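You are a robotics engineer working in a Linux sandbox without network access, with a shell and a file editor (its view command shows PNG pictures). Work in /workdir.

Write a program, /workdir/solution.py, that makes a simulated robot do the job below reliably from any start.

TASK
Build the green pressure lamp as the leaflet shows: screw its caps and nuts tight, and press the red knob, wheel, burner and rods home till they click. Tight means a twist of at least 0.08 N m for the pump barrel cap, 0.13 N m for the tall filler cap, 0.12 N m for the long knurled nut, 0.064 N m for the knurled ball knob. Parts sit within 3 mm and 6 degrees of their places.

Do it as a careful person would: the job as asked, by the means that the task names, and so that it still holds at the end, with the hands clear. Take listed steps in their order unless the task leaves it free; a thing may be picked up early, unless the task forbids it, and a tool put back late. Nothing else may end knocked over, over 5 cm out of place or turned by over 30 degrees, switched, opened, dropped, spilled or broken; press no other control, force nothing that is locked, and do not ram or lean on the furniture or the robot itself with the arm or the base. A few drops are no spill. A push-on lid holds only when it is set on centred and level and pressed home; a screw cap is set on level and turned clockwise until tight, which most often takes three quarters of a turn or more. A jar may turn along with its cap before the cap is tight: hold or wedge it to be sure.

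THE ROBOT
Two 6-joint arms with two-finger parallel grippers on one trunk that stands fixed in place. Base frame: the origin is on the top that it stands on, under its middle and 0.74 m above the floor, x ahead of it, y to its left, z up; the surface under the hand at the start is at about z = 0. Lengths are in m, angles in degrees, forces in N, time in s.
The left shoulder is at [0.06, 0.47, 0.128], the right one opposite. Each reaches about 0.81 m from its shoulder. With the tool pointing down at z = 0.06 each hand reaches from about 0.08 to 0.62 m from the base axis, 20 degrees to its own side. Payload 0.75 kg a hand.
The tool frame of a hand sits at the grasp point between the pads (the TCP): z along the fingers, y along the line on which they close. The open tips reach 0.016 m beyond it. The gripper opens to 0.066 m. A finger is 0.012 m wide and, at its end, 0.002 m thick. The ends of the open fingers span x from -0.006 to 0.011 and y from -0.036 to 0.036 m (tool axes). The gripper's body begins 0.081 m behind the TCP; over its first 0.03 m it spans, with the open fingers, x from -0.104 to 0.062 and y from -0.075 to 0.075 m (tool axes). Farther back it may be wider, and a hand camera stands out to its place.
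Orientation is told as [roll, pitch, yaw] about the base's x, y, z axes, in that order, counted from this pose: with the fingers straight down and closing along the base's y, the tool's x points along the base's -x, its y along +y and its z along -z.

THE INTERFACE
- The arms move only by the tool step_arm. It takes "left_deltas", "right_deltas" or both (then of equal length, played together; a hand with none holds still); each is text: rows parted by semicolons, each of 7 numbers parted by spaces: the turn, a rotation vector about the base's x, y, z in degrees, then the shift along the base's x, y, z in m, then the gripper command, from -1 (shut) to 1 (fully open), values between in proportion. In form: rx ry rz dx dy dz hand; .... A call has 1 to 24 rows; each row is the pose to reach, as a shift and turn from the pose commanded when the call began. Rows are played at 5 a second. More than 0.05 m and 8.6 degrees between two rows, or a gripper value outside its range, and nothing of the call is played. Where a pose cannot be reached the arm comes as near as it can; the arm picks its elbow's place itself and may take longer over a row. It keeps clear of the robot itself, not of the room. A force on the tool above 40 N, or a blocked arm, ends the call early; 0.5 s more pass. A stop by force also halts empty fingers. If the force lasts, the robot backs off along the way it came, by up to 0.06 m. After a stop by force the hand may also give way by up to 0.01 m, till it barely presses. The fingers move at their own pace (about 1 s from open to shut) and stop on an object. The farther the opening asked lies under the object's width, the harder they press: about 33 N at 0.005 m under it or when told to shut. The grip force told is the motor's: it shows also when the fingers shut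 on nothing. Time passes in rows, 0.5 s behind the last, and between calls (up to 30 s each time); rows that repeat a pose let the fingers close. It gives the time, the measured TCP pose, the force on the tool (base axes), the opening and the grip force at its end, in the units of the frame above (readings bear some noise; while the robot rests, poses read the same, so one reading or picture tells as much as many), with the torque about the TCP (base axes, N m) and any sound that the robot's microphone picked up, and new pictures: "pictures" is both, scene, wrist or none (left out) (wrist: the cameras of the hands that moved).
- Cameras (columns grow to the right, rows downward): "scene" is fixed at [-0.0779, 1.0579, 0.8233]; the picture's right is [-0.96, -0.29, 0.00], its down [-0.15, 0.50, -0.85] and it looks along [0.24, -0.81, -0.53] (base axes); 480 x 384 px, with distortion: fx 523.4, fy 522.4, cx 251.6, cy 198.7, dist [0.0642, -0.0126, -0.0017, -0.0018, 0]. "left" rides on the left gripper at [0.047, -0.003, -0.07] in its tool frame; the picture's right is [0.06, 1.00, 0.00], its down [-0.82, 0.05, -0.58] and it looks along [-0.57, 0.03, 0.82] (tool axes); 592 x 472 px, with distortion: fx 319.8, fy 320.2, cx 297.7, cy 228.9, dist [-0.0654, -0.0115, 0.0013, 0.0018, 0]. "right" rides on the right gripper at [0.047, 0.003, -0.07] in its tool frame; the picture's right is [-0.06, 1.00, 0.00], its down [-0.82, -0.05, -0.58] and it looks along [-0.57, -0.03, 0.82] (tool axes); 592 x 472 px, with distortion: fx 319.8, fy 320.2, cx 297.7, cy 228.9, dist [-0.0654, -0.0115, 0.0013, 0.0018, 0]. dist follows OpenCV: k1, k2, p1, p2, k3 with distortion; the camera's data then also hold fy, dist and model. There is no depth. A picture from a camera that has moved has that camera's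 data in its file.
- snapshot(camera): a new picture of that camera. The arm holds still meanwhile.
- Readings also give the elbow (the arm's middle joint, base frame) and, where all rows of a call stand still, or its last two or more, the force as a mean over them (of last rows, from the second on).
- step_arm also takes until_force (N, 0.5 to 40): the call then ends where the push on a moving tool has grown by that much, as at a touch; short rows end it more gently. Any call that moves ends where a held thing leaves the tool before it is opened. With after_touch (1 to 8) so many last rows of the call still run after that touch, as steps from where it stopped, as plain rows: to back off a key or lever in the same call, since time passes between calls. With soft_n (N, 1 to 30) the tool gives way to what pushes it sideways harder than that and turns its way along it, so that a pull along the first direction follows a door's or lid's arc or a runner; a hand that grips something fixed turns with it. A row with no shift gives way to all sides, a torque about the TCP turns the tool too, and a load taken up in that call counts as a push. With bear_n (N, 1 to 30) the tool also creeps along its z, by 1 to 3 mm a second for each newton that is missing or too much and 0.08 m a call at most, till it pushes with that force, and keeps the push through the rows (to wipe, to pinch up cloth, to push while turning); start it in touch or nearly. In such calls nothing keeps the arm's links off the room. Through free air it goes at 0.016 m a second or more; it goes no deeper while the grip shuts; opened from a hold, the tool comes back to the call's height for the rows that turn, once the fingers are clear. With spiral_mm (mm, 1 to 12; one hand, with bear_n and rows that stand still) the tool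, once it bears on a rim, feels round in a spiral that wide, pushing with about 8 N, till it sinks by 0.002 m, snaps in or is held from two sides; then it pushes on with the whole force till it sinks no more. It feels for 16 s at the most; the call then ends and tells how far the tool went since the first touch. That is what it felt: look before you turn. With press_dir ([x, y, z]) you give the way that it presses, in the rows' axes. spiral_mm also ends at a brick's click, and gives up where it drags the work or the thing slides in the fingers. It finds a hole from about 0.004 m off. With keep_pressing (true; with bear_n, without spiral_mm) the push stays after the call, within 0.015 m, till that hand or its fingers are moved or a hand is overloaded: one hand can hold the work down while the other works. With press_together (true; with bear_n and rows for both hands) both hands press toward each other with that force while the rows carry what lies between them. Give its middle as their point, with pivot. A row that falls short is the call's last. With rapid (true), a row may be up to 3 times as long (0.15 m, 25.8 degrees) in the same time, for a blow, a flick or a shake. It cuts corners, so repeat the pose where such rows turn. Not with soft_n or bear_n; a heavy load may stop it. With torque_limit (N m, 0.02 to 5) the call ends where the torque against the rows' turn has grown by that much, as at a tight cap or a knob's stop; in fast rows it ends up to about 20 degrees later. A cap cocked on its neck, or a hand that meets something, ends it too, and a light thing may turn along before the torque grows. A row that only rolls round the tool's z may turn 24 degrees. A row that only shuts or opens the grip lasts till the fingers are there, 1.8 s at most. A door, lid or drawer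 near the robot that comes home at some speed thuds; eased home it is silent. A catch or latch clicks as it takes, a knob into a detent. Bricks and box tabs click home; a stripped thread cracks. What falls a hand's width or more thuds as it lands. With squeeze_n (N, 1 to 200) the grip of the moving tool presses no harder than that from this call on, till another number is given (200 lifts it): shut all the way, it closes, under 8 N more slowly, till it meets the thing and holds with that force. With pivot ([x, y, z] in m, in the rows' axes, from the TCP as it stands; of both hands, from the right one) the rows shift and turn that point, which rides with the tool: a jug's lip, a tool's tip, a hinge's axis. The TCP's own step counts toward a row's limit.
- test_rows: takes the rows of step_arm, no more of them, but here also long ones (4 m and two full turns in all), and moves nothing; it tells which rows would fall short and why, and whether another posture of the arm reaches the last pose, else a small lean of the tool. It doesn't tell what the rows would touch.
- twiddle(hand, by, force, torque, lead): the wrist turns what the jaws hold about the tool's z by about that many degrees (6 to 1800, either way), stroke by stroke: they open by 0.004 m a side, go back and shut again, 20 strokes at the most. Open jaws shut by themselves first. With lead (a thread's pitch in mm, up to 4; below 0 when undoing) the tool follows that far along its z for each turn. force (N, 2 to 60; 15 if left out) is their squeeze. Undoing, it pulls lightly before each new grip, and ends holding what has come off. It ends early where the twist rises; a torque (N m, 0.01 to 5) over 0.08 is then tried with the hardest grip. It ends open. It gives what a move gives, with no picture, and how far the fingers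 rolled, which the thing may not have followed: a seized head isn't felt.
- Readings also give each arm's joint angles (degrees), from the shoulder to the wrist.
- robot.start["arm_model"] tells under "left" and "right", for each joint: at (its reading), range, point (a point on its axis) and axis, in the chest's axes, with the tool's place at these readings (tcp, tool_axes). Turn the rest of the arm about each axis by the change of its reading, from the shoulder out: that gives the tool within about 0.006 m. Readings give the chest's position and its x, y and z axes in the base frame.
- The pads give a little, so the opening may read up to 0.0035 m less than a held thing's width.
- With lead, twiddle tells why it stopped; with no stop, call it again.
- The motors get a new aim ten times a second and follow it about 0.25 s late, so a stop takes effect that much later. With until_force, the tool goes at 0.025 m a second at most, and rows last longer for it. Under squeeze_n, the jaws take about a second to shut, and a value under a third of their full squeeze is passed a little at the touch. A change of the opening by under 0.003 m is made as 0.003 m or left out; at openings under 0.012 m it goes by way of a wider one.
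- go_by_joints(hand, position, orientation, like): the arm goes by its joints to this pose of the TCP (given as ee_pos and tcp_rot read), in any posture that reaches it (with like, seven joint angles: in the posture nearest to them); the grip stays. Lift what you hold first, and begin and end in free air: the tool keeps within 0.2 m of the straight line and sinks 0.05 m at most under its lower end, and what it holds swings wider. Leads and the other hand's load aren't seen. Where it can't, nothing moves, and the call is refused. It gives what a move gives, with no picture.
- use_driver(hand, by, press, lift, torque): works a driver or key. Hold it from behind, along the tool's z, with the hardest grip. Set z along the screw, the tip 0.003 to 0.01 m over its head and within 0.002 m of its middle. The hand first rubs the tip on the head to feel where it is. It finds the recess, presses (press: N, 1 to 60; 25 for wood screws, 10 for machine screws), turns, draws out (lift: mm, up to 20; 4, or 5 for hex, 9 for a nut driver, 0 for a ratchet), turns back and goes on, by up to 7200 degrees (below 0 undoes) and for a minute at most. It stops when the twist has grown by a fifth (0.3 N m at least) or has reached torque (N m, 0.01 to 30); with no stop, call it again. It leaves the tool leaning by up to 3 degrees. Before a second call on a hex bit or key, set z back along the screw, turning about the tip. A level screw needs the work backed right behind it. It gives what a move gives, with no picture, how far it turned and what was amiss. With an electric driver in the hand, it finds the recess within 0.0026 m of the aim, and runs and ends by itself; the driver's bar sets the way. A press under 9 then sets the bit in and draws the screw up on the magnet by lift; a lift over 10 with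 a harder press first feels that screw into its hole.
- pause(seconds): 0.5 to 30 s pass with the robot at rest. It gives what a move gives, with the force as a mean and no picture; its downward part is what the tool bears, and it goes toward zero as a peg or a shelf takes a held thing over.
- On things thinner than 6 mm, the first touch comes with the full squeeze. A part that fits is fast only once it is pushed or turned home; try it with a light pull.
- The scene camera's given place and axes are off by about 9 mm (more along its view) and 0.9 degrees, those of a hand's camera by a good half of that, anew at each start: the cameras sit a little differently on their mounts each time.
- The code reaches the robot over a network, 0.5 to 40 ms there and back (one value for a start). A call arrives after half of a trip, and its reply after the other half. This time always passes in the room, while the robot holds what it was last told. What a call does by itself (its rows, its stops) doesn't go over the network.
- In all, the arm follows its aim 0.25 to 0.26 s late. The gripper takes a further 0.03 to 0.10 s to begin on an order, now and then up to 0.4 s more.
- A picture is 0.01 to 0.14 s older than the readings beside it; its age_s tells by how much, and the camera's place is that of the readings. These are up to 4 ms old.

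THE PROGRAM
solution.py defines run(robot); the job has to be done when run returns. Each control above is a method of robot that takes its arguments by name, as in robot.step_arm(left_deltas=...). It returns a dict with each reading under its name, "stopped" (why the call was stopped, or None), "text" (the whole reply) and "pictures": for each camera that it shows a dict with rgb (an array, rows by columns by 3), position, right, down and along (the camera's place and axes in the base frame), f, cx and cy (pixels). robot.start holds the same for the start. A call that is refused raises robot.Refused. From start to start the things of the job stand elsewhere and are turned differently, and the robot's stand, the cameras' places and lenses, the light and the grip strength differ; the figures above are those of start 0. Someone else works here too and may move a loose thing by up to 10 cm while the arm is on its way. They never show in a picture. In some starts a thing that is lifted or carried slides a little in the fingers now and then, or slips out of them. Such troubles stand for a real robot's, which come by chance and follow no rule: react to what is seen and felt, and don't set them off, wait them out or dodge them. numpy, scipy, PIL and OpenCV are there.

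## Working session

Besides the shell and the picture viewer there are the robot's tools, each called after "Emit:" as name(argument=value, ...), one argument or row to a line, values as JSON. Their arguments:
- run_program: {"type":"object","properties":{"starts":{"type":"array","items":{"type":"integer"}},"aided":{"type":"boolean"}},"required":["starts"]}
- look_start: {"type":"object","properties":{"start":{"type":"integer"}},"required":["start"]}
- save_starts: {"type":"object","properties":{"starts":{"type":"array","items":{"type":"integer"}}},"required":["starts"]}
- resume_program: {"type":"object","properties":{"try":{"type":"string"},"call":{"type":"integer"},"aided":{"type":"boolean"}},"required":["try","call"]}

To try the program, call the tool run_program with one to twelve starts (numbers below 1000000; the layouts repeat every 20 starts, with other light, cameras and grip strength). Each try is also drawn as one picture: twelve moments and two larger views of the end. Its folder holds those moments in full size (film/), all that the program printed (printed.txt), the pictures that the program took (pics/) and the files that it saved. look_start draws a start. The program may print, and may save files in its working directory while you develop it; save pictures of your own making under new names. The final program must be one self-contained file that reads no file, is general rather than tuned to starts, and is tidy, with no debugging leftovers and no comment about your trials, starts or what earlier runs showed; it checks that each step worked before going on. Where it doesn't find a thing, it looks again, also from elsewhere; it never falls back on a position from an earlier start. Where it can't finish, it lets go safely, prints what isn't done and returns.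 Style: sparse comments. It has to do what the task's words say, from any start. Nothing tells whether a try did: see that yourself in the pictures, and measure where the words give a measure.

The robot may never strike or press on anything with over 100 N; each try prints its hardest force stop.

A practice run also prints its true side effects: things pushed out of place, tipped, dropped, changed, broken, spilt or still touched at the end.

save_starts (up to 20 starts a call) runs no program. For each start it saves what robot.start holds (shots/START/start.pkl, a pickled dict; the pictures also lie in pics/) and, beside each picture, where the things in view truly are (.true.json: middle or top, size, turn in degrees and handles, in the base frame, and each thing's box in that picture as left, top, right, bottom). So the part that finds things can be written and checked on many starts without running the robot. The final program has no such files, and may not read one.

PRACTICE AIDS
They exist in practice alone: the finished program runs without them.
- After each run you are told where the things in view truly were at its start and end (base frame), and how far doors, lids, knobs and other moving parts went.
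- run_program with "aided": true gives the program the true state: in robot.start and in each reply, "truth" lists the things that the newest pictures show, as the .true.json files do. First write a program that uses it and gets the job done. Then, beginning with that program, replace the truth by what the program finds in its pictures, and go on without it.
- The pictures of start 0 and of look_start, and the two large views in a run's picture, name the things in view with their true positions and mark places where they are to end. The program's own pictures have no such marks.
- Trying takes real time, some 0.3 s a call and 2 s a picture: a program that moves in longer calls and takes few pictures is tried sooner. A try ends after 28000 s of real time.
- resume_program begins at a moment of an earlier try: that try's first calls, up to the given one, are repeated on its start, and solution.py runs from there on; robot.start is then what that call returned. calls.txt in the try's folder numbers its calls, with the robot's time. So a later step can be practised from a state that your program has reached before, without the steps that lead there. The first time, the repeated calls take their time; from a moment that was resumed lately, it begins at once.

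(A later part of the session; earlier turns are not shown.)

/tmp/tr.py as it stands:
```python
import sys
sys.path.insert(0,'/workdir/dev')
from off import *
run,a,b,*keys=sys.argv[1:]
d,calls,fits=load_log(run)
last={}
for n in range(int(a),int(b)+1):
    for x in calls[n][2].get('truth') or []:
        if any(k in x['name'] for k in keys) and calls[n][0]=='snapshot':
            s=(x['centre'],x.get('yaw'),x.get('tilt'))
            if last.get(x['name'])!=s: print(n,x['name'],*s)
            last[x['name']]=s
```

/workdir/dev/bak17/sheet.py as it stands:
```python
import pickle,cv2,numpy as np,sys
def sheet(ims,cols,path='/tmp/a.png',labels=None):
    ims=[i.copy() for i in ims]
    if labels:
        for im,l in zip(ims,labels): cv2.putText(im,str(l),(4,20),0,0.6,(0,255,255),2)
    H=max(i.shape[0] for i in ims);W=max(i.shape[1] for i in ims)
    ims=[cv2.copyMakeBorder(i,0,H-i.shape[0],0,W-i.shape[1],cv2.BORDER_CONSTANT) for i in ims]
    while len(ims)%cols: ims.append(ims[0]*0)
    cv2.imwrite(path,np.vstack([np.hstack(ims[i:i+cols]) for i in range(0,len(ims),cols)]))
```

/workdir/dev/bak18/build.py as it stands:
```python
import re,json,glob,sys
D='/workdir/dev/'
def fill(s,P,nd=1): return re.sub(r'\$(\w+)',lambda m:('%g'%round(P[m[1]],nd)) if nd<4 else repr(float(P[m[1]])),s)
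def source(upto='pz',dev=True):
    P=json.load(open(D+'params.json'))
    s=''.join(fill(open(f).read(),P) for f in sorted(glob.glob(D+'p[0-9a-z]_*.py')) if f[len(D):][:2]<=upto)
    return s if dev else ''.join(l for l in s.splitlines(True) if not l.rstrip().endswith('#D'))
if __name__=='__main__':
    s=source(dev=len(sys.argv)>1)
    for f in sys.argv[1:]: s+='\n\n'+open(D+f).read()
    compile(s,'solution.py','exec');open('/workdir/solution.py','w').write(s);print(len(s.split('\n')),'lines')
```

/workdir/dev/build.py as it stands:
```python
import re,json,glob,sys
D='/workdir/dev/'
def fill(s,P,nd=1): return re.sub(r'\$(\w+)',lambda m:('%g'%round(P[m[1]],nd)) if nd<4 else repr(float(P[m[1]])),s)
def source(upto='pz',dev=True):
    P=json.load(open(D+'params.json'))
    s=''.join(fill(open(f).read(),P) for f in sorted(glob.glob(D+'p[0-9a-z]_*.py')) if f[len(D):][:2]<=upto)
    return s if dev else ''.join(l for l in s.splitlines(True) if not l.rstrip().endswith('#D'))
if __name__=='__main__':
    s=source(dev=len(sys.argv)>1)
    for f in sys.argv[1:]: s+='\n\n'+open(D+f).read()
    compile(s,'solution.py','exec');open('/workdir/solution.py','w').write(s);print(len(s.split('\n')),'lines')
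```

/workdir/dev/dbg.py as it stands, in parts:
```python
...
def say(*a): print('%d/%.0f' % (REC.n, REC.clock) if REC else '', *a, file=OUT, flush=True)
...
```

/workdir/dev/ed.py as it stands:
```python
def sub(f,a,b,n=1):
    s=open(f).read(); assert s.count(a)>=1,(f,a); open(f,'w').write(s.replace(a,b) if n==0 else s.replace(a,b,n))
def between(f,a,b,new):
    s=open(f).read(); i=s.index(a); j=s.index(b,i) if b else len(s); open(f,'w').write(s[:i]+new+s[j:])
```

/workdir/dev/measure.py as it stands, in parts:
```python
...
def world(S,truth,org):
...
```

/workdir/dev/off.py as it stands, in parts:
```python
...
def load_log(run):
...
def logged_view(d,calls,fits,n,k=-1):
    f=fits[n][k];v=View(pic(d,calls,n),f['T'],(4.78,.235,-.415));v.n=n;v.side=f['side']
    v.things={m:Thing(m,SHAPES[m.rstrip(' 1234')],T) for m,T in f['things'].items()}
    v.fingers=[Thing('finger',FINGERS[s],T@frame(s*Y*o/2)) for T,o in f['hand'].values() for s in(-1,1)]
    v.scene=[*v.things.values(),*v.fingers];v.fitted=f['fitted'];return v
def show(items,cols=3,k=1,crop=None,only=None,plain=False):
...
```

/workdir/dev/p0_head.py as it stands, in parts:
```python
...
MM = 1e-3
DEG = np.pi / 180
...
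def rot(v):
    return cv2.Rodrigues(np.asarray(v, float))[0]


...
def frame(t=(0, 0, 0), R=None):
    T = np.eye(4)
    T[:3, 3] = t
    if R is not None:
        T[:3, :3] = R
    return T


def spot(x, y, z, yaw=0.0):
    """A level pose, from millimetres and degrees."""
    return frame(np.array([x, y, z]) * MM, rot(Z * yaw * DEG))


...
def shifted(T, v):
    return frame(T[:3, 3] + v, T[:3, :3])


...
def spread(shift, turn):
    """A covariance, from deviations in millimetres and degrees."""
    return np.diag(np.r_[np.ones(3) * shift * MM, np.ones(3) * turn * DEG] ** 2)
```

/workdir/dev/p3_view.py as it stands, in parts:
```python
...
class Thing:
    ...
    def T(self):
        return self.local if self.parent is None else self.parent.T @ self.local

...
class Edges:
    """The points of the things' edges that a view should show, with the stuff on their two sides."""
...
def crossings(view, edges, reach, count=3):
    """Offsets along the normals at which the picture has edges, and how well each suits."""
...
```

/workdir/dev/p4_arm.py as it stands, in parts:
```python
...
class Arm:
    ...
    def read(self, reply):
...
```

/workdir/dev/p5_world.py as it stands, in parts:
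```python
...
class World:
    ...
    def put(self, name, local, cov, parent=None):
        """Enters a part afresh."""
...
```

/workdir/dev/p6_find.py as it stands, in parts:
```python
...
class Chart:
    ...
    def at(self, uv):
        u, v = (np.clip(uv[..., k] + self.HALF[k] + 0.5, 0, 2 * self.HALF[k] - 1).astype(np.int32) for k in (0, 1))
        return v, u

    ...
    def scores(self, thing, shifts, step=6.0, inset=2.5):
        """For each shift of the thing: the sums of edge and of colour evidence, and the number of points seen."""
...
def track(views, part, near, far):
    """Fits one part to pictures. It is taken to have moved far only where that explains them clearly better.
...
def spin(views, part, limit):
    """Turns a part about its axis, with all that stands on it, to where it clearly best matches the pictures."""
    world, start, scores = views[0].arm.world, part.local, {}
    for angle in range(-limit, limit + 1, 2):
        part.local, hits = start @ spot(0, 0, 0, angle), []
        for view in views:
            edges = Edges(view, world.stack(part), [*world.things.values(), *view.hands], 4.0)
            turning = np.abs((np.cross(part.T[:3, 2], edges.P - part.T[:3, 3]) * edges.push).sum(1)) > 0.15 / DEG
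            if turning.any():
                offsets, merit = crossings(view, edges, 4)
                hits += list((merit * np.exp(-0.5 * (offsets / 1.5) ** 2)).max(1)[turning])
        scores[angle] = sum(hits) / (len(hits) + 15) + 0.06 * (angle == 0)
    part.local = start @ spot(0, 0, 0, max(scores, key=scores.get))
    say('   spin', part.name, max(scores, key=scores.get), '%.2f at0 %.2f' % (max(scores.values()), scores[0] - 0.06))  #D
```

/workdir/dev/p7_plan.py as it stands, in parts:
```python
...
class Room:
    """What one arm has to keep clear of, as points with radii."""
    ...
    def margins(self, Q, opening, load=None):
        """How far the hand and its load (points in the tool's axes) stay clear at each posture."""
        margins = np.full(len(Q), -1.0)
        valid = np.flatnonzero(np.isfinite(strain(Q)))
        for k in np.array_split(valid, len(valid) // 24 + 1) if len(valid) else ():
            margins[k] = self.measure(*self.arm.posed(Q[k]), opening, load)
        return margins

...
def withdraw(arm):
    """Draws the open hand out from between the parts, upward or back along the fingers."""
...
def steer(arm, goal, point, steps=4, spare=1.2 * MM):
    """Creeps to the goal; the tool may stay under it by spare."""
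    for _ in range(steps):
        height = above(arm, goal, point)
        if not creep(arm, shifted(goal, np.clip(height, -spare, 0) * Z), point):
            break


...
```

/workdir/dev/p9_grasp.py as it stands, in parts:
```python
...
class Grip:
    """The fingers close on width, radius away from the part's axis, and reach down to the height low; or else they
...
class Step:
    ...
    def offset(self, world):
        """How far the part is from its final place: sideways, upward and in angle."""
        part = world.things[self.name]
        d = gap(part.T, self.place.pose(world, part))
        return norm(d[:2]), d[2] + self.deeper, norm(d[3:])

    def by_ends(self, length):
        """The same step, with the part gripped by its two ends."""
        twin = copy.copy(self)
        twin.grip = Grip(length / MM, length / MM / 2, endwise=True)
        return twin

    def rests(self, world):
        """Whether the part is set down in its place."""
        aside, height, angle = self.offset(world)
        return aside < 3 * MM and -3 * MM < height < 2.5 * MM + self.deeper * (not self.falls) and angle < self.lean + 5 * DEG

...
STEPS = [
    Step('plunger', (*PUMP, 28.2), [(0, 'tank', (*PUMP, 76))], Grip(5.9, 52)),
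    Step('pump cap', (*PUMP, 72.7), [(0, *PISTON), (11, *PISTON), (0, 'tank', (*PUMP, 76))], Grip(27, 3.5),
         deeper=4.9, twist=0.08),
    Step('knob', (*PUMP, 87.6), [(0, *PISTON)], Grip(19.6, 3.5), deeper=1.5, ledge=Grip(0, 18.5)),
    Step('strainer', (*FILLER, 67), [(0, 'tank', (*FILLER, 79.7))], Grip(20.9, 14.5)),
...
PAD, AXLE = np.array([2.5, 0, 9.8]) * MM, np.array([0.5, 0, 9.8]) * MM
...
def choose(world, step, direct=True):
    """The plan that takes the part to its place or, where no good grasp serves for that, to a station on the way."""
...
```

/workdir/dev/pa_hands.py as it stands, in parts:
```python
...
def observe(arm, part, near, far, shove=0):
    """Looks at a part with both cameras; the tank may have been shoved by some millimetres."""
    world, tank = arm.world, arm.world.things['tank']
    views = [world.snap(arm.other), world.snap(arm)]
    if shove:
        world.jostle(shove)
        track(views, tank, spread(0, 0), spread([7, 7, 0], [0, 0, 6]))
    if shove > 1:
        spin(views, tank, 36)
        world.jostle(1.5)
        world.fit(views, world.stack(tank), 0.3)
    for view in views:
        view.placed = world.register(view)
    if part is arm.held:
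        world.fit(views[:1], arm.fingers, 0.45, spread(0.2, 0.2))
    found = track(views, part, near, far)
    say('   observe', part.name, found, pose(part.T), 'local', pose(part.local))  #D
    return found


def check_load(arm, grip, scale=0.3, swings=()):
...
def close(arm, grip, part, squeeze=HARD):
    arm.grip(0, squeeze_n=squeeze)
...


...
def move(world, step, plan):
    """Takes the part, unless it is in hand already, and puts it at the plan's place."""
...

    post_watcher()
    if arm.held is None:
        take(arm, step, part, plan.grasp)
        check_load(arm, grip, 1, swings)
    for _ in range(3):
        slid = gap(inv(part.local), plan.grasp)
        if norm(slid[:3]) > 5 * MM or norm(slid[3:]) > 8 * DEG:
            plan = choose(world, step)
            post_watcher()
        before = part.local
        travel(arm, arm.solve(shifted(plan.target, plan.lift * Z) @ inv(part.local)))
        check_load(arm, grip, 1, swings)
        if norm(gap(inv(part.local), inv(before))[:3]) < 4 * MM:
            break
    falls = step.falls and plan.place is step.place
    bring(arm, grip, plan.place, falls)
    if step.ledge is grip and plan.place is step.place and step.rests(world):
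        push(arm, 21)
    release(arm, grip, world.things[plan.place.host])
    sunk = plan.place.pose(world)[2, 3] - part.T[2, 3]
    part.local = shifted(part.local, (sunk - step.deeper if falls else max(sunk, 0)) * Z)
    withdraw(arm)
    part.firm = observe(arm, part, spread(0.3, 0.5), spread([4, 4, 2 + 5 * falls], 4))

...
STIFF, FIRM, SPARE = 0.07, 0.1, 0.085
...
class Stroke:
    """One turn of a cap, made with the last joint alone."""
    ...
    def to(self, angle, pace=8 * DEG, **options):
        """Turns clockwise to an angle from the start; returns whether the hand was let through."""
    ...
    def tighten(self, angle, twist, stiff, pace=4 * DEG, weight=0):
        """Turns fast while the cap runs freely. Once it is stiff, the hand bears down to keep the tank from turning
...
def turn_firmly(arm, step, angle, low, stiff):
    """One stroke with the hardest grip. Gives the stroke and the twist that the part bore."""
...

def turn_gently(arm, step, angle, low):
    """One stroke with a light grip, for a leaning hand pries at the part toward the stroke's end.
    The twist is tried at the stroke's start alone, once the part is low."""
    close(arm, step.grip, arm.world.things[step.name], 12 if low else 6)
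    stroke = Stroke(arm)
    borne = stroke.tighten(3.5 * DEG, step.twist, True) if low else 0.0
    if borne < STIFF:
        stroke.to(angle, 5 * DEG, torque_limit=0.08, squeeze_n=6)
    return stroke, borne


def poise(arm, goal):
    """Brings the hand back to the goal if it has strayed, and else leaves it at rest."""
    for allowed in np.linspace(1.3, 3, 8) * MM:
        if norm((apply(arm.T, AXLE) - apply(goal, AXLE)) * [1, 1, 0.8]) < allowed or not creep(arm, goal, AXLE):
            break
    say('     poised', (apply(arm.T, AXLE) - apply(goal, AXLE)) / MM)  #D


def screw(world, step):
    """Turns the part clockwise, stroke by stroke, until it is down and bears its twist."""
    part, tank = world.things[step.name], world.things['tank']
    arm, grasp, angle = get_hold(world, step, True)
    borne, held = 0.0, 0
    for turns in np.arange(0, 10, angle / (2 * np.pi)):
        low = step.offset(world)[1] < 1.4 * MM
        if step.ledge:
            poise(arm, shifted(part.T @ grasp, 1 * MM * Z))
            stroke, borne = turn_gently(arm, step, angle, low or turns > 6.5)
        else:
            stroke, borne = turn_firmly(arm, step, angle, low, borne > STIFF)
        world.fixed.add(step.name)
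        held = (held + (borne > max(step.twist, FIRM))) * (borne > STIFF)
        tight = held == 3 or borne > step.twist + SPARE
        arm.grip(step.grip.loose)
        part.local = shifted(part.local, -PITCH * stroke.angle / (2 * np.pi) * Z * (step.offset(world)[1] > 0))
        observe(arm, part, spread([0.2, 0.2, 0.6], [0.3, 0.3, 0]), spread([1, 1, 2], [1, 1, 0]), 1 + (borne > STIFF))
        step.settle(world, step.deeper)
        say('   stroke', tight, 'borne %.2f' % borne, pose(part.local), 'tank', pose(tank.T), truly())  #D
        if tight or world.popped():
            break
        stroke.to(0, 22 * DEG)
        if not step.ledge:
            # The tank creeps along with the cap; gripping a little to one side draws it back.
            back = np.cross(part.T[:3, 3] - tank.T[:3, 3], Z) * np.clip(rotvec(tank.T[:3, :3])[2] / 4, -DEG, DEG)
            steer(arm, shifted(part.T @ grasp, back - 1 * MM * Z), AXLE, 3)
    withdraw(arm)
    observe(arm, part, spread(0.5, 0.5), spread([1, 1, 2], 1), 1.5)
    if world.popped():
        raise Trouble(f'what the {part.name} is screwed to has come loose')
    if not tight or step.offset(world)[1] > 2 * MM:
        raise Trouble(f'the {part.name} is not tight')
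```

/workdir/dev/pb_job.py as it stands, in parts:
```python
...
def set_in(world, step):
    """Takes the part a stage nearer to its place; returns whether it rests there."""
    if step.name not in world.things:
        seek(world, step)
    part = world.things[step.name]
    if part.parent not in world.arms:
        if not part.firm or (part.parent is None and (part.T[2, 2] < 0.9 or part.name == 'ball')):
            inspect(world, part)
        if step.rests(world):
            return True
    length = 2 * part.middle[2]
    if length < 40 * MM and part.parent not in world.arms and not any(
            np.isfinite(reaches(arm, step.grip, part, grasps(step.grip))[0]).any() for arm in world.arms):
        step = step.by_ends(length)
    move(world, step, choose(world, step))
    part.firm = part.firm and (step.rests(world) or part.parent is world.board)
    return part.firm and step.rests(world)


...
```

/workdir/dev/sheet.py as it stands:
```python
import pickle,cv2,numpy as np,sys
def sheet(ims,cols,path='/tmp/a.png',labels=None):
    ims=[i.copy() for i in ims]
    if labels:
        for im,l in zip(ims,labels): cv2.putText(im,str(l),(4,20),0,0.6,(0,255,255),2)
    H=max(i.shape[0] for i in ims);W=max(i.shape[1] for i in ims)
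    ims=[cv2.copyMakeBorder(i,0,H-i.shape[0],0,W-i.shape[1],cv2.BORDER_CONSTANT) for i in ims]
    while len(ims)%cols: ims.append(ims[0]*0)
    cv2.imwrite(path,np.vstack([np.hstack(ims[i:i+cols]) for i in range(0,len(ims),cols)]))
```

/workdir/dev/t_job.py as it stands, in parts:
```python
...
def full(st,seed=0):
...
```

```bash
cd /workdir/dev; cat > /tmp/v.py <<'E'
from off import *
d,calls,fits=load_log('018_start84')
print([n for n in fits if 1755<n<1835])
show([('018_start84',[1772,1780,1781,1784,1785,1821,1822,1830,1831])],only=['ring'])
E
OMP_NUM_THREADS=1 PYTHONPATH=$PYTHONPATH:. python /tmp/v.py;  python /tmp/tr.py 018_start84 1700 1840 ring; grep -n "ring" ../runs/018_start84/out.txt | head -20 | cut -c1-200
```

```text
[1758, 1759, 1766, 1768, 1780, 1781, 1784, 1785, 1789, 1790, 1793, 1794, 1814, 1815, 1821, 1822, 1830, 1831, 1834]
1708 frame top ring [0.47, 0.25, 0.027] -90.0 0
1780 frame top ring [0.465, 0.25, 0.059] -84.0 1
1784 frame top ring [0.354, -0.081, 0.302] -174.0 1
1789 frame top ring [0.354, -0.08, 0.297] -173.0 0
1793 frame top ring [0.354, -0.079, 0.291] -173.0 0
1814 frame top ring [0.353, -0.082, 0.236] -173.0 1
1821 frame top ring [0.353, -0.082, 0.233] -173.0 0
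1830 frame top ring [0.353, -0.081, 0.224] -173.0 0
2406:1759/1664 STEP ring
2407:1759/1664   plan ring left to tank (0.0 0.0 209.0|0.0 0.0 0.0) cost 6.5 = 1.8 + 4.7 lean 50 turn 15>285 [-63.  19.  74. -14.  37.  16.] total 6.5
2410:1766/1679   fit l1766 ['ring'] 0.57 [563] cam 0.1 ring 0.6
2411:1766/1679   fit l1766 ['ring'] 0.57 [563] cam 0.1 ring 0.7
2412:1766/1679   fit l1766 ['ring'] 0.57 [563] cam 0.0 ring 0.9
2414:1768/1680   fit l1768 ['ring'] 0.58 [725] cam 0.0 
2415:1768/1680   fit l1768 ['ring'] 0.58 [725] cam 0.0 
2416:1768/1680   fit l1768 ['ring'] 0.58 [725] cam 0.0 
2431:1781/1690   fit r1780l1781 ['ring'] 0.54 [92, 625] cam 0.1 ring 3.4
2432:1781/1690   fit r1780l1781 ['ring'] 0.54 [91, 625] cam 0.1 ring 3.5
2433:1781/1690   fit r1780l1781 ['ring'] 0.53 [91, 628] cam 0.1 ring 3.7
2434:1781/1690    observe ring True (105.0 329.8 54.3|-0.1 -0.4 1.7) local (13.3 52.2 14.6|15.4 -129.4 -7.5)
2438:1785/1697   fit r1784l1785 ['ring'] 0.55 [606, 622] cam 0.1 
2439:1785/1697   fit r1784l1785 ['ring'] 0.54 [606, 622] cam 0.1 ring 0.5
2440:1785/1697   fit r1784l1785 ['ring'] 0.54 [606, 622] cam 0.1 ring 0.5
2441:1785/1697    observe ring True (-6.0 -1.3 296.8|-0.1 0.9 -87.8) local (13.4 52.1 15.0|15.6 -129.2 -7.9)
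2447:1790/1700   fit r1789l1790 ['ring'] 0.54 [599, 628] cam 0.1 
2448:1790/1700   fit r1789l1790 ['ring'] 0.53 [599, 628] cam 0.1 
2449:1790/1700   fit r1789l1790 ['ring'] 0.53 [599, 628] cam 0.1 
2450:1790/1700    observe ring True (-5.6 -0.4 292.3|0.1 -0.3 -87.0) local (13.4 52.1 15.0|15.6 -129.2 -7.9)Traceback (most recent call last):
  File "/tmp/v.py", line 4, in <module>
    show([('018_start84',[1772,1780,1781,1784,1785,1821,1822,1830,1831])],only=['ring'])
    ~~~~^^^^^^^^^^^^^^^^^^^^^^^^^^^^^^^^^^^^^^^^^^^^^^^^^^^^^^^^^^^^^^^^^^^^^^^^^^^^^^^^
  File "/workdir/dev/off.py", line 64, in show
    else: ims.append(pic(d,calls,n)['rgb'][::-1,::-1,::-1])
                     ~~~^^^^^^^^^^^
  File "/workdir/dev/off.py", line 45, in pic
    P=calls[n][2]['pictures'];cam=cam or list(P)[0]
                                         ~~~~~~~^^^
IndexError: list index out of range
```

View /tmp/a.png

```text
The path /tmp/a.png does not exist. Please provide a valid path.
```

```bash
cd /workdir/dev; cat > /tmp/v.py <<'E'
from off import *
def curve(views,name,lim=10,step=1,reach=4):
    out=[]
    for a in range(-lim,lim+1,step):
        hits=[]
        for v in views:
            p=v.things[name]; g=p.at(p.T@spot(0,0,0,a))
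            e=Edges(v,[g],[t for t in v.scene if t is not p]+[g],4.0)
            turning=np.abs((np.cross(g.T[:3,2],e.P-g.T[:3,3])*e.push).sum(1))>0.15/DEG
            if turning.any():
                o,m=crossings(v,e,4); hits+=list((m*np.exp(-.5*(o/1.5)**2)).max(1)[turning])
        out.append(sum(hits)/(len(hits)+15))
    return np.array(out),len(hits)
import re
for s in (84,89,103,86,91,94,97,98):
    run='018_start%d'%s
    d,calls,fits=load_log(run)
    ns=[int(m[1]) for m in re.finditer(r'^(\d+)/\d+\s+observe ring',open(d+'/out.txt').read(),re.M)][:7]
    for n in ns:
        V=[logged_view(d,calls,fits,k) for k in (n-1,n)]
        c,m=curve(V,'ring')
        print(s,n,m,'best',c.argmax()-10,(c*100).round().astype(int))
E
OMP_NUM_THREADS=1 PYTHONPATH=$PYTHONPATH:. python /tmp/v.py
```

```text
84 1781 41 best 4 [ 4  4  4  5  5  5  7  7  9 10 13 13 17 21 35 20 16 13 13 12 14]
84 1785 55 best 4 [ 2  2  2  2  2  2  3  4  6  7 10 10 12 22 40 25 17 10  8  8  8]
84 1790 57 best 4 [ 2  2  2  3  3  3  3  5  7  7 11 11 14 22 39 24 17  9  8  9 10]
84 1794 57 best 4 [ 2  2  2  2  2  3  4  7  6  7 12 12 13 23 33 23 17 11 10 10 11]
84 1815 58 best 4 [ 3  2  2  3  3  3  3  5  5  7 11 11 13 23 33 17 14 11  8  6  7]
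84 1822 58 best 4 [ 3  3  3  3  3  3  4  5  5  5 11 13 18 25 32 18 12 10  8  6  8]
84 1831 34 best 0 [ 3  3  5  9 11  9  7 12 15 28 34 29 24 16 15 11  9  6  3  3  3]
89 1765 44 best 0 [ 3  2  3  5  7  5  6  9 15 21 34 24 13 10 10  9 11  7  5  5  5]
89 1770 49 best 6 [ 2  2  2  2  2  2  2  3  4  5  8  8  8  9 16 29 46 30 19 10  8]
89 1775 47 best 6 [ 2  2  2  2  2  3  3  4  5  7 10 10 12 16 22 32 51 41 25 17 13]
89 1780 47 best 6 [ 2  2  3  2  2  2  3  4  6  6  9  9 10 15 20 31 50 39 24 16 13]
89 1801 53 best 6 [ 3  3  3  3  3  2  2  2  3  4  7  8  9 13 17 26 45 37 25 13  9]
89 1806 53 best 6 [ 3  2  3  3  2  2  2  2  2  4  7  9 10 12 17 27 48 40 25 13  8]
89 1819 65 best 0 [ 1  2  2  5  9  9 10 13 20 35 51 40 23 12  9  7  6  4  2  2  2]
103 1617 30 best 0 [ 4  4  3  4  4  4  4  5  6 14 28 16  8  5  5  6  8  7  7  8  8]
103 1622 45 best 0 [ 5  6  7 10 13 13 15 18 24 37 57 34 22 16 14 12 13 10  8  8  8]
103 1627 45 best 0 [ 3  4  5  8 11 11 13 17 23 38 57 36 22 15 14 11 12  9  6  6  5]
103 1632 43 best 0 [ 2  3  5  6  9 10 12 15 22 37 56 35 19 14 12 10 10  7  6  5  5]
103 1651 48 best 0 [ 1  1  2  4  8  8 11 18 22 36 56 35 19 13 11 10 12  5  4  3  3]
103 1656 45 best 0 [ 1  1  2  4  8  8 11 15 19 32 51 34 19 13 13 11 11  6  4  3  3]
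103 1667 69 best 0 [ 1  2  1  5  7  5  6 15 26 35 45 33 17 15 14 10  9  4  2  1  1]
86 1682 40 best 0 [ 4  5  5  7 10 12 13 17 25 34 37 26 15 11 10  9 11  9  8  7  7]
86 1686 39 best 0 [ 6  8  8 11 14 15 15 18 28 41 52 36 22 17 14 12 14 11  9  8  7]
86 1691 39 best 0 [ 4  5  6 10 11 12 12 15 26 39 50 34 20 14 12 11 12  9  7  6  7]
86 1696 39 best 0 [ 4  5  6  9 12 12 14 16 28 41 53 33 19 14 12 11 12  9  6  5  6]
86 1714 45 best 0 [ 2  3  3  6  8 10 10 13 24 36 48 29 16 12  9 10 11  4  3  4  5]
86 1720 45 best 0 [ 2  3  3  6  9 11 10 14 24 38 48 31 17 13 13 11 12  5  3  3  4]
86 1732 34 best 0 [ 3  2  3  5 10 12  9 10 18 35 44 34 19  8  7  9 10  6  3  3  2]
91 1703 62 best 0 [ 4  5  6  7  7  9 11 13 16 22 32 25 19 16 13 12 11  9  9  9  8]
91 1708 55 best 0 [ 2  3  6  8 10 12 13 16 20 32 51 33 23 15 10 10  9  7  4  3  2]
91 1713 55 best 0 [ 2  4  5  8 10 12 12 16 22 32 53 35 23 15 10 10  9  6  4  3  2]
91 1718 55 best 0 [ 1  2  4  5  7  9  9 12 17 26 49 32 17 12  9  8  8  5  3  3  1]
91 1734 61 best 0 [ 1  2  2  4  5  9 10 11 15 24 44 31 18 12  8  7  7  4  2  2  2]
91 1741 61 best 0 [ 1  2  2  4  6  9  9 12 18 28 50 33 20 13  9  7  8  4  2  2  1]
91 1752 52 best 0 [ 4  4  5  6 10 12  8 11 16 29 41 29 18  9  4  3  3  3  1  3  2]
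94 1803 55 best 0 [ 4  4  6  6  8  9 10 13 16 24 36 27 19 16 12 13 11  9  7  6  4]
94 1809 59 best 0 [ 1  1  2  3  7  6  6 10 16 32 51 34 18 13  9  8  9  4  2  2  2]
94 1814 61 best 0 [ 1  1  2  3  6  7  7 11 16 28 50 35 19 13  9 11 10  6  3  2  2]
94 1819 61 best 0 [ 1  1  2  3  6  6  7 11 16 31 52 34 19 13 10  8 10  5  3  2  2]
94 1833 63 best 0 [ 2  2  2  3  5  4  4  8 17 30 52 35 17 11  7  6  8  5  3  2  2]
94 1839 64 best 0 [ 2  1  1  3  5  3  5  9 16 29 47 33 16 11  7  6  8  4  3  2  2]
94 1851 62 best 0 [ 5  4  5  6 11  8 10 12 21 38 52 37 19 10  8 11 12  7  4  3  3]
97 1678 54 best 0 [ 4  5  5  5  6  6  6  8 11 19 25 18 16 13 11 12 12 11 10  9 10]
97 1683 52 best 0 [ 5  5  6 10 12 13 16 17 23 40 58 38 27 19 13 12 12  9  7  5  5]
97 1688 52 best 0 [ 4  4  5  9 11 13 14 16 22 38 62 39 25 16 11 12 11  8  6  4  3]
97 1693 52 best 0 [ 3  4  4  8 11 12 14 16 21 37 62 39 25 15 10 12 12  9  7  4  3]
97 1712 58 best 0 [ 3  2  2  5  8 10 13 14 19 36 55 35 25 18 12 10  9  5  3  2  3]
97 1718 58 best 0 [ 2  1  2  5  8 12 12 14 19 33 52 37 24 18 12 10 11  5  4  3  3]
97 1729 58 best 0 [ 3  3  5  9 12 14 13 18 21 36 44 35 17  9  7  7  9  5  2  1  1]
98 1686 51 best 0 [ 5  4  4  6  3  4  4  8  9 18 28 17 10  8  7  8  9  7  6  6  5]
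98 1691 53 best 0 [ 4  5  7  9 11 12 12 17 20 34 52 32 21 18 13 14 14 10  8  7  6]
98 1696 54 best 0 [ 2  3  5  7  9 12 12 16 22 34 53 34 22 17 14 13 14  9  5  4  4]
98 1701 54 best 0 [ 2  3  5  7  9 12 13 16 21 34 51 34 22 17 13 13 13  7  5  4  3]
98 1722 63 best 0 [ 1  1  2  4  8  9 11 17 18 30 49 35 20 13  9 10 10  6  3  2  1]
98 1730 62 best 0 [ 1  1  2  4  7  8 11 15 20 32 49 33 20 15  8 10 10  6  2  1  1]
98 1741 74 best 0 [ 1  3  4  5  9  8  5 11 24 37 52 40 19 14  9 11  9  5  3  2  2]
```

```bash
cd /workdir/dev; cat > /tmp/v.py <<'E'
from off import *
def curve(views,name,lim=12,step=2,reach=4):
    out=[]
    for a in range(-lim,lim+1,step):
        hits=[]
        for v in views:
            p=v.things[name]; g=p.at(p.T@spot(0,0,0,a))
            e=Edges(v,[g],[t for t in v.scene if t is not p]+[g],4.0)
            turning=np.abs((np.cross(g.T[:3,2],e.P-g.T[:3,3])*e.push).sum(1))>0.15/DEG
            if turning.any():
                o,m=crossings(v,e,4); hits+=list((m*np.exp(-.5*(o/1.5)**2)).max(1)[turning])
        out.append(sum(hits)/(len(hits)+15)+.06*(a==0))
    return np.array(out),len(hits)
import re
t0=time.time();N=0
for s in (84,89,103,86,91,94,97,98,99,101,102):
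    run='018_start%d'%s
    d,calls,fits=load_log(run)
    for name in ('plate','baffle','burner'):
        ns=[int(m[1]) for m in re.finditer(r'^(\d+)/\d+\s+observe '+name,open(d+'/out.txt').read(),re.M)][:9]
        o=[]
        for n in ns:
            try: V=[logged_view(d,calls,fits,k) for k in (n-1,n)]
            except KeyError: continue
            c,m=curve(V,name);N+=1
            o.append('%d:%+d(%.0f/%.0f)'%(m,2*c.argmax()-12,100*c[6],100*np.delete(c,6).max()))
        print(s,name,*o)
print((time.time()-t0)/N)
E
OMP_NUM_THREADS=1 PYTHONPATH=$PYTHONPATH:. python /tmp/v.py
```

```text
84 plate 186:+0(51/25) 231:+0(57/29) 229:+0(57/28) 236:+0(56/28) 210:+0(53/25) 267:+0(56/28)
84 baffle 21:+0(62/42) 42:+0(46/33) 45:+0(45/34) 45:+0(50/39) 14:+0(44/30) 24:+0(40/29)
84 burner 279:+0(35/26) 325:+0(37/29) 324:+0(36/28) 324:+0(37/29) 338:+0(36/28) 149:+0(54/44) 387:+0(40/30) 446:+0(38/27) 447:+0(37/26)
89 plate 155:+0(46/23) 186:+0(51/26) 187:+0(52/27) 194:+0(50/29) 172:+0(47/28) 237:+0(55/27)
89 baffle 60:+0(59/25) 65:+0(36/13) 74:+0(34/12) 74:+0(34/9) 27:+0(34/27) 22:+0(30/11)
89 burner 173:+0(45/37) 224:+0(46/35) 223:+0(47/36) 216:+0(47/37) 214:+0(49/38) 208:+0(51/41) 317:+0(43/28) 410:+0(36/25) 405:+0(37/29)
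103 plate 142:+0(51/29) 174:+0(50/27) 177:+0(54/31) 182:+0(53/33) 163:+0(52/30) 274:+0(59/31)
103 baffle 31:+0(63/35) 36:+0(43/24) 41:+0(40/26) 44:+0(42/26) 19:+0(41/23) 27:+0(43/21)
103 burner 184:+0(48/32) 289:+0(43/32) 291:+0(44/31) 287:+0(45/35) 357:+0(46/35) 347:+0(45/34)
86 plate 146:+0(53/31) 184:+0(54/27) 189:+0(56/28) 191:+0(54/27) 164:+0(56/29) 237:+0(61/32)
86 baffle 55:+0(49/23) 59:+0(41/18) 67:+0(41/16) 73:+0(35/15) 36:+0(35/32) 35:+0(38/30)
86 burner 331:+0(37/29) 380:+0(36/29) 379:+0(36/28) 377:+0(35/28) 367:+0(36/29) 299:+0(41/34) 339:+0(41/29) 437:+0(41/30) 444:+0(41/30)
91 plate 139:+0(50/23) 193:+0(53/32) 198:+0(55/30) 198:+0(48/28) 180:+0(49/25) 260:+0(47/25)
91 baffle 21:+0(52/30) 33:+0(28/15) 45:+0(32/20) 45:+0(31/17) 17:+0(28/16) 35:+0(32/17)
91 burner 371:+0(37/23) 425:+0(36/24) 436:+0(37/24) 422:+0(37/22) 367:+0(42/33) 252:+0(38/31)
94 plate 150:+0(49/29) 194:+0(52/30) 194:+0(54/31) 198:+0(53/29) 174:+0(51/24) 293:+0(61/28)
94 baffle 22:+0(65/39) 43:+0(48/33) 45:+0(45/27) 48:+0(44/25) 15:+0(43/28) 27:+0(39/25)
94 burner 154:+0(50/37) 206:+0(51/41) 203:+0(51/40) 202:+0(50/40) 196:+0(48/40) 230:+0(58/49) 355:+0(37/32) 430:+0(31/24) 430:+0(32/24)
97 plate 157:+0(54/30) 185:+0(57/32) 187:+0(56/32) 187:+0(55/32) 166:+0(56/31) 242:+0(64/30)
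97 baffle 20:+0(57/34) 32:+0(38/24) 39:+0(45/25) 41:+0(40/26) 16:+0(32/17) 32:+0(46/25)
97 burner 338:+0(40/27) 392:+0(42/33) 386:+0(41/32) 421:+0(41/32) 364:+0(46/35) 331:+0(45/35)
98 plate 185:+0(51/25) 208:+0(52/25) 214:+0(54/26) 221:+0(57/29) 205:+0(55/27) 264:+0(59/30)
98 baffle 19:+0(56/33) 26:+0(38/24) 32:+0(46/27) 38:+0(40/22) 12:+0(33/16) 14:+0(29/23)
98 burner 301:+0(33/29) 316:+0(40/32) 315:+0(40/33) 314:+0(39/32) 359:+0(37/30) 371:+0(36/28) 93:+0(55/46) 333:+0(43/26) 451:+0(40/29)
99 plate 150:+0(51/27) 175:+0(54/26) 174:+0(53/26) 185:+0(55/29) 160:+0(58/29) 270:+0(58/30)
99 baffle 57:+0(57/24) 61:+0(32/13) 67:+0(36/14) 71:+0(37/14) 33:+0(45/25) 31:+0(40/21)
99 burner 113:+0(44/36) 211:+0(38/28) 221:+0(40/28) 221:+0(40/30) 286:+0(41/32) 360:+0(44/35)
101 plate 138:+0(45/23) 172:+0(50/27) 182:+0(52/30) 190:+0(55/29) 162:+0(52/30) 278:+0(57/28)
101 baffle 60:+0(52/23) 65:+0(39/15) 70:+0(37/11) 74:+0(37/14) 33:+0(40/19) 31:+0(34/18)
101 burner 398:+0(36/30) 459:+0(38/29) 473:+0(37/30) 488:+0(38/30) 406:+0(44/36) 390:+0(37/30)
102 plate 150:+0(49/26) 196:+0(60/34) 200:+0(57/32) 206:+0(53/30) 174:+0(56/29) 275:+0(59/29)
102 baffle 56:+0(51/24) 65:+0(38/14) 69:+0(35/12) 67:+0(36/23) 36:+0(39/29) 37:+0(30/23)
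102 burner 63:+0(42/30) 189:+0(34/28) 192:+0(37/30) 184:+0(36/29) 292:+0(43/33) 366:+0(43/32)
0.41945255866073106
```

```bash
cd /workdir/dev; cat > /tmp/e.py <<'E'
from ed import *
sub('p6_find.py','''    """Turns a part about its axis, with all that stands on it, to where it clearly best matches the pictures."""''','''    """Turns a part about its axis, with all that stands on it, to where it clearly best matches the pictures.
    Gives the angle."""''')
sub('p6_find.py','''    part.local = start @ spot(0, 0, 0, max(scores, key=scores.get))
    say('   spin', part.name, max(scores, key=scores.get), '%.2f at0 %.2f' % (max(scores.values()), scores[0] - 0.06))  #D''','''    best = max(scores, key=scores.get)
    part.local = start @ spot(0, 0, 0, best)
    say('   spin', part.name, best, '%.2f at0 %.2f' % (max(scores.values()), scores[0] - 0.06))  #D
    return best''')
sub('pa_hands.py','''    found = track(views, part, near, far)
    say(''','''    found = track(views, part, near, far)
    if found and part is arm.held and len(part.shapes) > 1 and spin(views, part, 12):
        axis = np.r_[0, 0, 0, part.local[:3, 2]] * DEG
        track(views, part, near + np.outer(axis, axis), far)
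    say(''')
between('pa_hands.py','def turn_gently','def poise','''def turn_gently(arm, step, angle, low):
    """One stroke with a light grip, for a leaning hand pries at the part toward the stroke's ends.
    Once the part is low, its twist is tried halfway, where the fingers are level, with the hardest grip."""
    part = arm.world.things[step.name]
    close(arm, step.grip, part, 6)
    stroke, borne = Stroke(arm), 0.0
    if low:
        stroke.to(angle / 2 - 5 * DEG, 5 * DEG)
        close(arm, step.grip, part)
        borne = stroke.tighten(stroke.angle + 5 * DEG, step.twist, True)
    if borne < STIFF:
        stroke.to(angle, 5 * DEG, torque_limit=0.08, squeeze_n=6)
    return stroke, borne


''')
sub('pa_hands.py','''        low = step.offset(world)[1] < 1.4 * MM
        if step.ledge:
            poise(arm, shifted(part.T @ grasp, 1 * MM * Z))
            stroke, borne = turn_gently(arm, step, angle, low or turns > 6.5)
        else:
            stroke, borne = turn_firmly(arm, step, angle, low, borne > STIFF)
''','''        height = step.offset(world)[1]
        if step.ledge:
            poise(arm, shifted(part.T @ grasp, 1 * MM * Z))
            stroke, borne = turn_gently(arm, step, angle, height < 0.8 * MM or turns > 6.5)
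        else:
            stroke, borne = turn_firmly(arm, step, angle, height < 1.4 * MM, borne > STIFF)
''')
sub('pa_hands.py','''tight = held == 3 or borne''','''tight = held == (2 if step.ledge else 3) or borne''')
sub('pa_hands.py','''            steer(arm, shifted(part.T @ grasp, back - 1 * MM * Z), AXLE, 3)
    withdraw(arm)
''','''            steer(arm, shifted(part.T @ grasp, back - 1 * MM * Z), AXLE, 3)
    # A finger that rubs on the part on the way up can lift the tank by it.
    room, openings = Room(arm), step.grip.loose + np.arange(4) * 4 * MM
    arm.grip(max(openings, key=lambda opening: room.margins(arm.q[None], opening)[0] + opening / 10))
    say('   widened %.1f' % (arm.opening / MM), [room.margins(arm.q[None], opening)[0] / MM for opening in openings])  #D
    withdraw(arm)
''')
between('p9_grasp.py','    def by_ends','    def rests','''    def makeshift(self, length):
        """The same step with another grip: a wall by its very rim, a short part by its two ends."""
        twin, grip = copy.copy(self), self.grip
        if grip.radius:
            twin.grip = Grip(grip.width / MM, length / MM - 3.3, grip.radius / MM, ease=3.8)
        elif length < 40 * MM:
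            twin.grip = Grip(length / MM, length / MM / 2, endwise=True)
        return twin

''')
sub('p9_grasp.py','''        return aside < 3 * MM and -3 * MM < height < 2.5 * MM + self.deeper * (not self.falls) and angle < self.lean + 5 * DEG''','''        highest = 4.5 * MM if self.falls else 2.5 * MM + self.deeper
        return aside < 3 * MM and -3 * MM < height < highest and angle < self.lean + 5 * DEG''')
between('pb_job.py','    length = 2 * part.middle[2]','    part.firm = part.firm and (step','''    try:
        plan = choose(world, step)
    except Trouble:
        if part.parent in world.arms:
            raise
        step = step.makeshift(2 * part.middle[2])
        plan = choose(world, step)
    move(world, step, plan)
''')
E
PYTHONPATH=$PYTHONPATH:. python /tmp/e.py; sed -n 26,48p pb_job.py; grep -n "middle" p1_shapes.py; cat exp9.py; cat build.py; cat t_job.py | head -60
```

```text
        withdraw(arm)


def set_in(world, step):
    """Takes the part a stage nearer to its place; returns whether it rests there."""
    if step.name not in world.things:
        seek(world, step)
    part = world.things[step.name]
    if part.parent not in world.arms:
        if not part.firm or (part.parent is None and (part.T[2, 2] < 0.9 or part.name == 'ball')):
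            inspect(world, part)
        if step.rests(world):
            return True
    try:
        plan = choose(world, step)
    except Trouble:
        if part.parent in world.arms:
            raise
        step = step.makeshift(2 * part.middle[2])
        plan = choose(world, step)
    move(world, step, plan)
    part.firm = part.firm and (step.rests(world) or part.parent is world.board)
    return part.firm and step.rests(world)
20:        self.middle = apply(self.T, Z * (self.z.min() + self.z.max()) / 2)
86:        self.middle = (self.corners.min(0) + self.corners.max(0)) / 2
87:        self.size = norm(self.corners - self.middle, axis=1).max()
TRIES = 6
LIMIT = 2700
def run(robot):
    world = begin(robot)
    do(world, ALL)
    for a in world.arms: park(a)
run = wrap_run(run)
import re,json,glob,sys
D='/workdir/dev/'
def fill(s,P,nd=1): return re.sub(r'\$(\w+)',lambda m:('%g'%round(P[m[1]],nd)) if nd<4 else repr(float(P[m[1]])),s)
def source(upto='pz',dev=True):
    P=json.load(open(D+'params.json'))
    s=''.join(fill(open(f).read(),P) for f in sorted(glob.glob(D+'p[0-9a-z]_*.py')) if f[len(D):][:2]<=upto)
    return s if dev else ''.join(l for l in s.splitlines(True) if not l.rstrip().endswith('#D'))
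if __name__=='__main__':
    s=source(dev=len(sys.argv)>1)
    for f in sys.argv[1:]: s+='\n\n'+open(D+f).read()
    compile(s,'solution.py','exec');open('/workdir/solution.py','w').write(s);print(len(s.split('\n')),'lines')
from t_plan import *
import off,traceback
G=vars(off);LOUD=[]
def say_(*a):
    s=' '.join(map(str,a))
    if any(k in s for k in('plan','hold','TROUBLE','watch')): LOUD.append(s)
G['say']=say_;G['traceback']=traceback
B0=frame(np.array([68.6,-194,16.9])*MM,rot(np.array([-46.5,-53.2,-16.7])*DEG));C0=np.array([14,-138,0])*MM
def full(st,seed=0):
    rb,w=mkworld(st);tr=truth_of(st);o=origin(tr);rnd=np.random.default_rng(st+100*seed)
    for a in w.arms: a.view=View(rb.start['pictures'][a.side],a.camera(),a.wood);a.view.arm=a
    for n,T in HOMES.items(): w.put(n,T,spread(1,1))
    for n in ZONES:
        c=np.array(tr[n]['centre'])-o if n in tr else np.array([-.16,-.04,0]) if n=='ball' else np.array([-.18,-.12,.01])
        if n=='burner':
            if tr[n]['tilt']>10: w.put(n,frame(c*[1,1,0],rot(Z*(tr[n]['yaw']+130)*DEG))@shifted(B0,-C0),spread(1,1))
        elif n=='nut':
            R=rot(Z*rnd.uniform(0,6.3))@rot(Y*90*DEG);c[2]=floor(c)+.0103;w.put(n,frame(c-R@Z*.015,R),spread(1,1))
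        else:
            if n=='ball':
                O=np.vstack([apply(t.T,t.cloud) for t in list(w.things.values())[1:]])
                while 1:
                    c=np.r_[rnd.uniform(-.2,-.15),rnd.uniform(-.29,-.02),0]
                    if norm(O[:,:2]-c[:2],axis=1).min()>.035: break
            w.put(n,frame(np.r_[c[:2],floor(c)]),spread(1,1))
    return rb,w
S={}
def look_(arm): arm.view.T=arm.camera();return arm.view
G["spin"]=lambda *a:None
def observe_(arm,part,*a):
    if part is not arm.held and 'T' in S:
        part.local=inv(part.parent.T)@S.pop('T')
    return True
_move,_press,_screw=move,press,screw
def move_(w,step,plan):
    _rel=G['release']
    def rel(arm,grip,host):
        S['T']=shifted(plan.place.pose(w,arm.held),-step.deeper*Z*(step.falls and plan.place is step.place));_rel(arm,grip,host)
    G['release']=rel
    try:_move(w,step,plan)
    finally:G['release']=_rel
def press_(w,step):
    w.sounds.append('snap');S['T']=shifted(w.things[step.name].T,-step.deeper*Z);_press(w,step)
def screw_(w,step):
    S['n']=0;S['T']=shifted(w.things[step.name].T,-step.deeper*Z);_screw(w,step)
def run_(s,angle,*a):
    s.to(angle);S['n']+=1;return 1.0*(S['n']>1)
def inspect_(w,part):
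    _p=G['which_way'];G['which_way']=lambda p,*a:(p.T,.8,True)
    try:_inspect(w,part)
    finally:G['which_way']=_p
_inspect=inspect
_grip=Arm.grip
def push_(arm,most): pass
G['push']=push_
def grip_(s,o,**k): _grip(s,o or S['width'],**k)
def close_(arm,grip,part,sq=200): S['width']=max(grip.width,1e-4);arm.grip(0)
G.update(look=look_,observe=observe_,track=lambda *a:True,move=move_,press=press_,screw=screw_,inspect=inspect_,close=close_)
Arm.grip=grip_;Stroke.tighten=run_
if __name__=='__main__':
```

```bash
cd /workdir/dev; sed -n 60,90p t_job.py; cat > /tmp/v.py <<'E'
from t_job import *
for st in (4,9,3,7):
    rb,w=full(st)
    w.put('tank',spot(0,0,12.3),spread(1,1),w.board) if 'tank' not in w.things else None
    for s in STEPS:
        if s.name=='ring': break
        w.put(s.name,shifted(s.place.local,-s.deeper*Z),spread(1,1),w.things['tank'])
    for z,tilt in ((207.2,0),(202.3,5),(203.5,3.5)):
        w.put('ring',frame(np.array([0,0,z])*MM,rot(X*tilt*DEG)@rot(Z*5*DEG)),spread(1,1),w.things['tank'])
        tw=s.makeshift(2*w.things['ring'].middle[2])
        try: p=choose(w,tw); print(st,z,tilt,s.rests(w),tw.grip.low,p.text)
        except Trouble as e: print(st,z,tilt,s.rests(w),e)
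E
OMP_NUM_THREADS=1 PYTHONPATH=$PYTHONPATH:. python /tmp/v.py 2>&1 | tail -20 & OMP_NUM_THREADS=1 python t_job.py 7 2>&1 | tail -5; wait
```

```text
if __name__=='__main__':
  verbose='-v' in sys.argv
  for st in map(int,[a for a in sys.argv[1:] if a!='-v']):
    rb,w=full(st%20,st//20);T0=time.process_time()
    for a,y in((w.left,170),(w.right,-250)): aim(a,np.array([0,y,15])*MM,0,65,.3)
    out=[]
    for step in STEPS:
        t0=time.process_time();LOUD.clear();r0=rb.rows
        ok=build_in(w,step)
        P=[s for s in LOUD if 'plan' in s]
        if len(P)>1 or not ok or float(P[0].split('cost ')[1].split()[0])>6: out.append('%s%s[%s]'%(step.name,'' if ok else '!!!',' '.join(s.split(' to ')[0].split()[-1][0]+s.split('cost ')[1].split()[0] for s in P)))
        if verbose or not ok: print(step.name,*LOUD[:12],sep='\n',flush=True)
    for a in w.arms: park(a)
    print('START',st,'%.0fs'%(time.process_time()-T0),' '.join(out),flush=True)
4 207.2 0 False 0.0065000000000000014 right to tank (0.0 0.0 209.0|0.0 0.0 0.0) cost 4.0 = 2.3 + 1.7 lean -30 turn 285>285 [ 45.   6.  85.  27.  75. 116.]
4 202.3 5 False 0.0065000000000000014 right to tank (0.0 0.0 209.0|0.0 0.0 0.0) cost 4.7 = 2.9 + 1.7 lean -30 turn 195>285 [ 45.   6.  85.  27.  75. 116.]
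4 203.5 3.5 False 0.0065000000000000014 right to tank (0.0 0.0 209.0|0.0 0.0 0.0) cost 4.6 = 2.9 + 1.7 lean -30 turn 195>285 [ 45.   6.  85.  27.  75. 116.]
9 207.2 0 False 0.0065000000000000014 right to tank (0.0 0.0 209.0|0.0 0.0 0.0) cost 4.3 = 2.4 + 1.9 lean -30 turn 285>285 [ 55.   7.  84.  24.  71. 126.]
9 202.3 5 False 0.0065000000000000014 right to tank (0.0 0.0 209.0|0.0 0.0 0.0) cost 5.6 = 3.7 + 1.9 lean -30 turn 195>285 [ 55.   7.  84.  24.  71. 126.]
9 203.5 3.5 False 0.0065000000000000014 right to tank (0.0 0.0 209.0|0.0 0.0 0.0) cost 5.6 = 3.7 + 1.9 lean -30 turn 195>285 [ 55.   7.  84.  24.  71. 126.]
3 207.2 0 False 0.0065000000000000014 right to tank (0.0 0.0 209.0|0.0 0.0 0.0) cost 4.3 = 2.4 + 1.9 lean -30 turn 285>285 [ 55.   7.  84.  24.  71. 126.]
3 202.3 5 False 0.0065000000000000014 right to tank (0.0 0.0 209.0|0.0 0.0 0.0) cost 5.6 = 3.7 + 1.9 lean -30 turn 195>285 [ 55.   7.  84.  24.  71. 126.]
3 203.5 3.5 False 0.0065000000000000014 right to tank (0.0 0.0 209.0|0.0 0.0 0.0) cost 5.6 = 3.7 + 1.9 lean -30 turn 195>285 [ 55.   7.  84.  24.  71. 126.]
7 207.2 0 False 0.0065000000000000014 right to tank (0.0 0.0 209.0|0.0 0.0 0.0) cost 3.9 = 2.3 + 1.6 lean -30 turn 285>285 [ 50.  -1.  93.  26.  71. 120.]
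7 202.3 5 False 0.0065000000000000014 right to tank (0.0 0.0 209.0|0.0 0.0 0.0) cost 4.8 = 3.2 + 1.6 lean -30 turn 195>285 [ 50.  -1.  93.  26.  71. 120.]
7 203.5 3.5 False 0.0065000000000000014 right to tank (0.0 0.0 209.0|0.0 0.0 0.0) cost 4.8 = 3.1 + 1.6 lean -30 turn 195>285 [ 50.  -1.  93.  26.  71. 120.]
START 7 82s nut[r1.7 r4.6] rod 1[l2.0 r1.8] rod 2[l2.0 r1.8]
```

```bash
cd /workdir/dev; sed -i 's/LIMIT = 2700/LIMIT = 3000/' exp9.py; python build.py dbg.py exp9.py
```

```text
2422 lines
```

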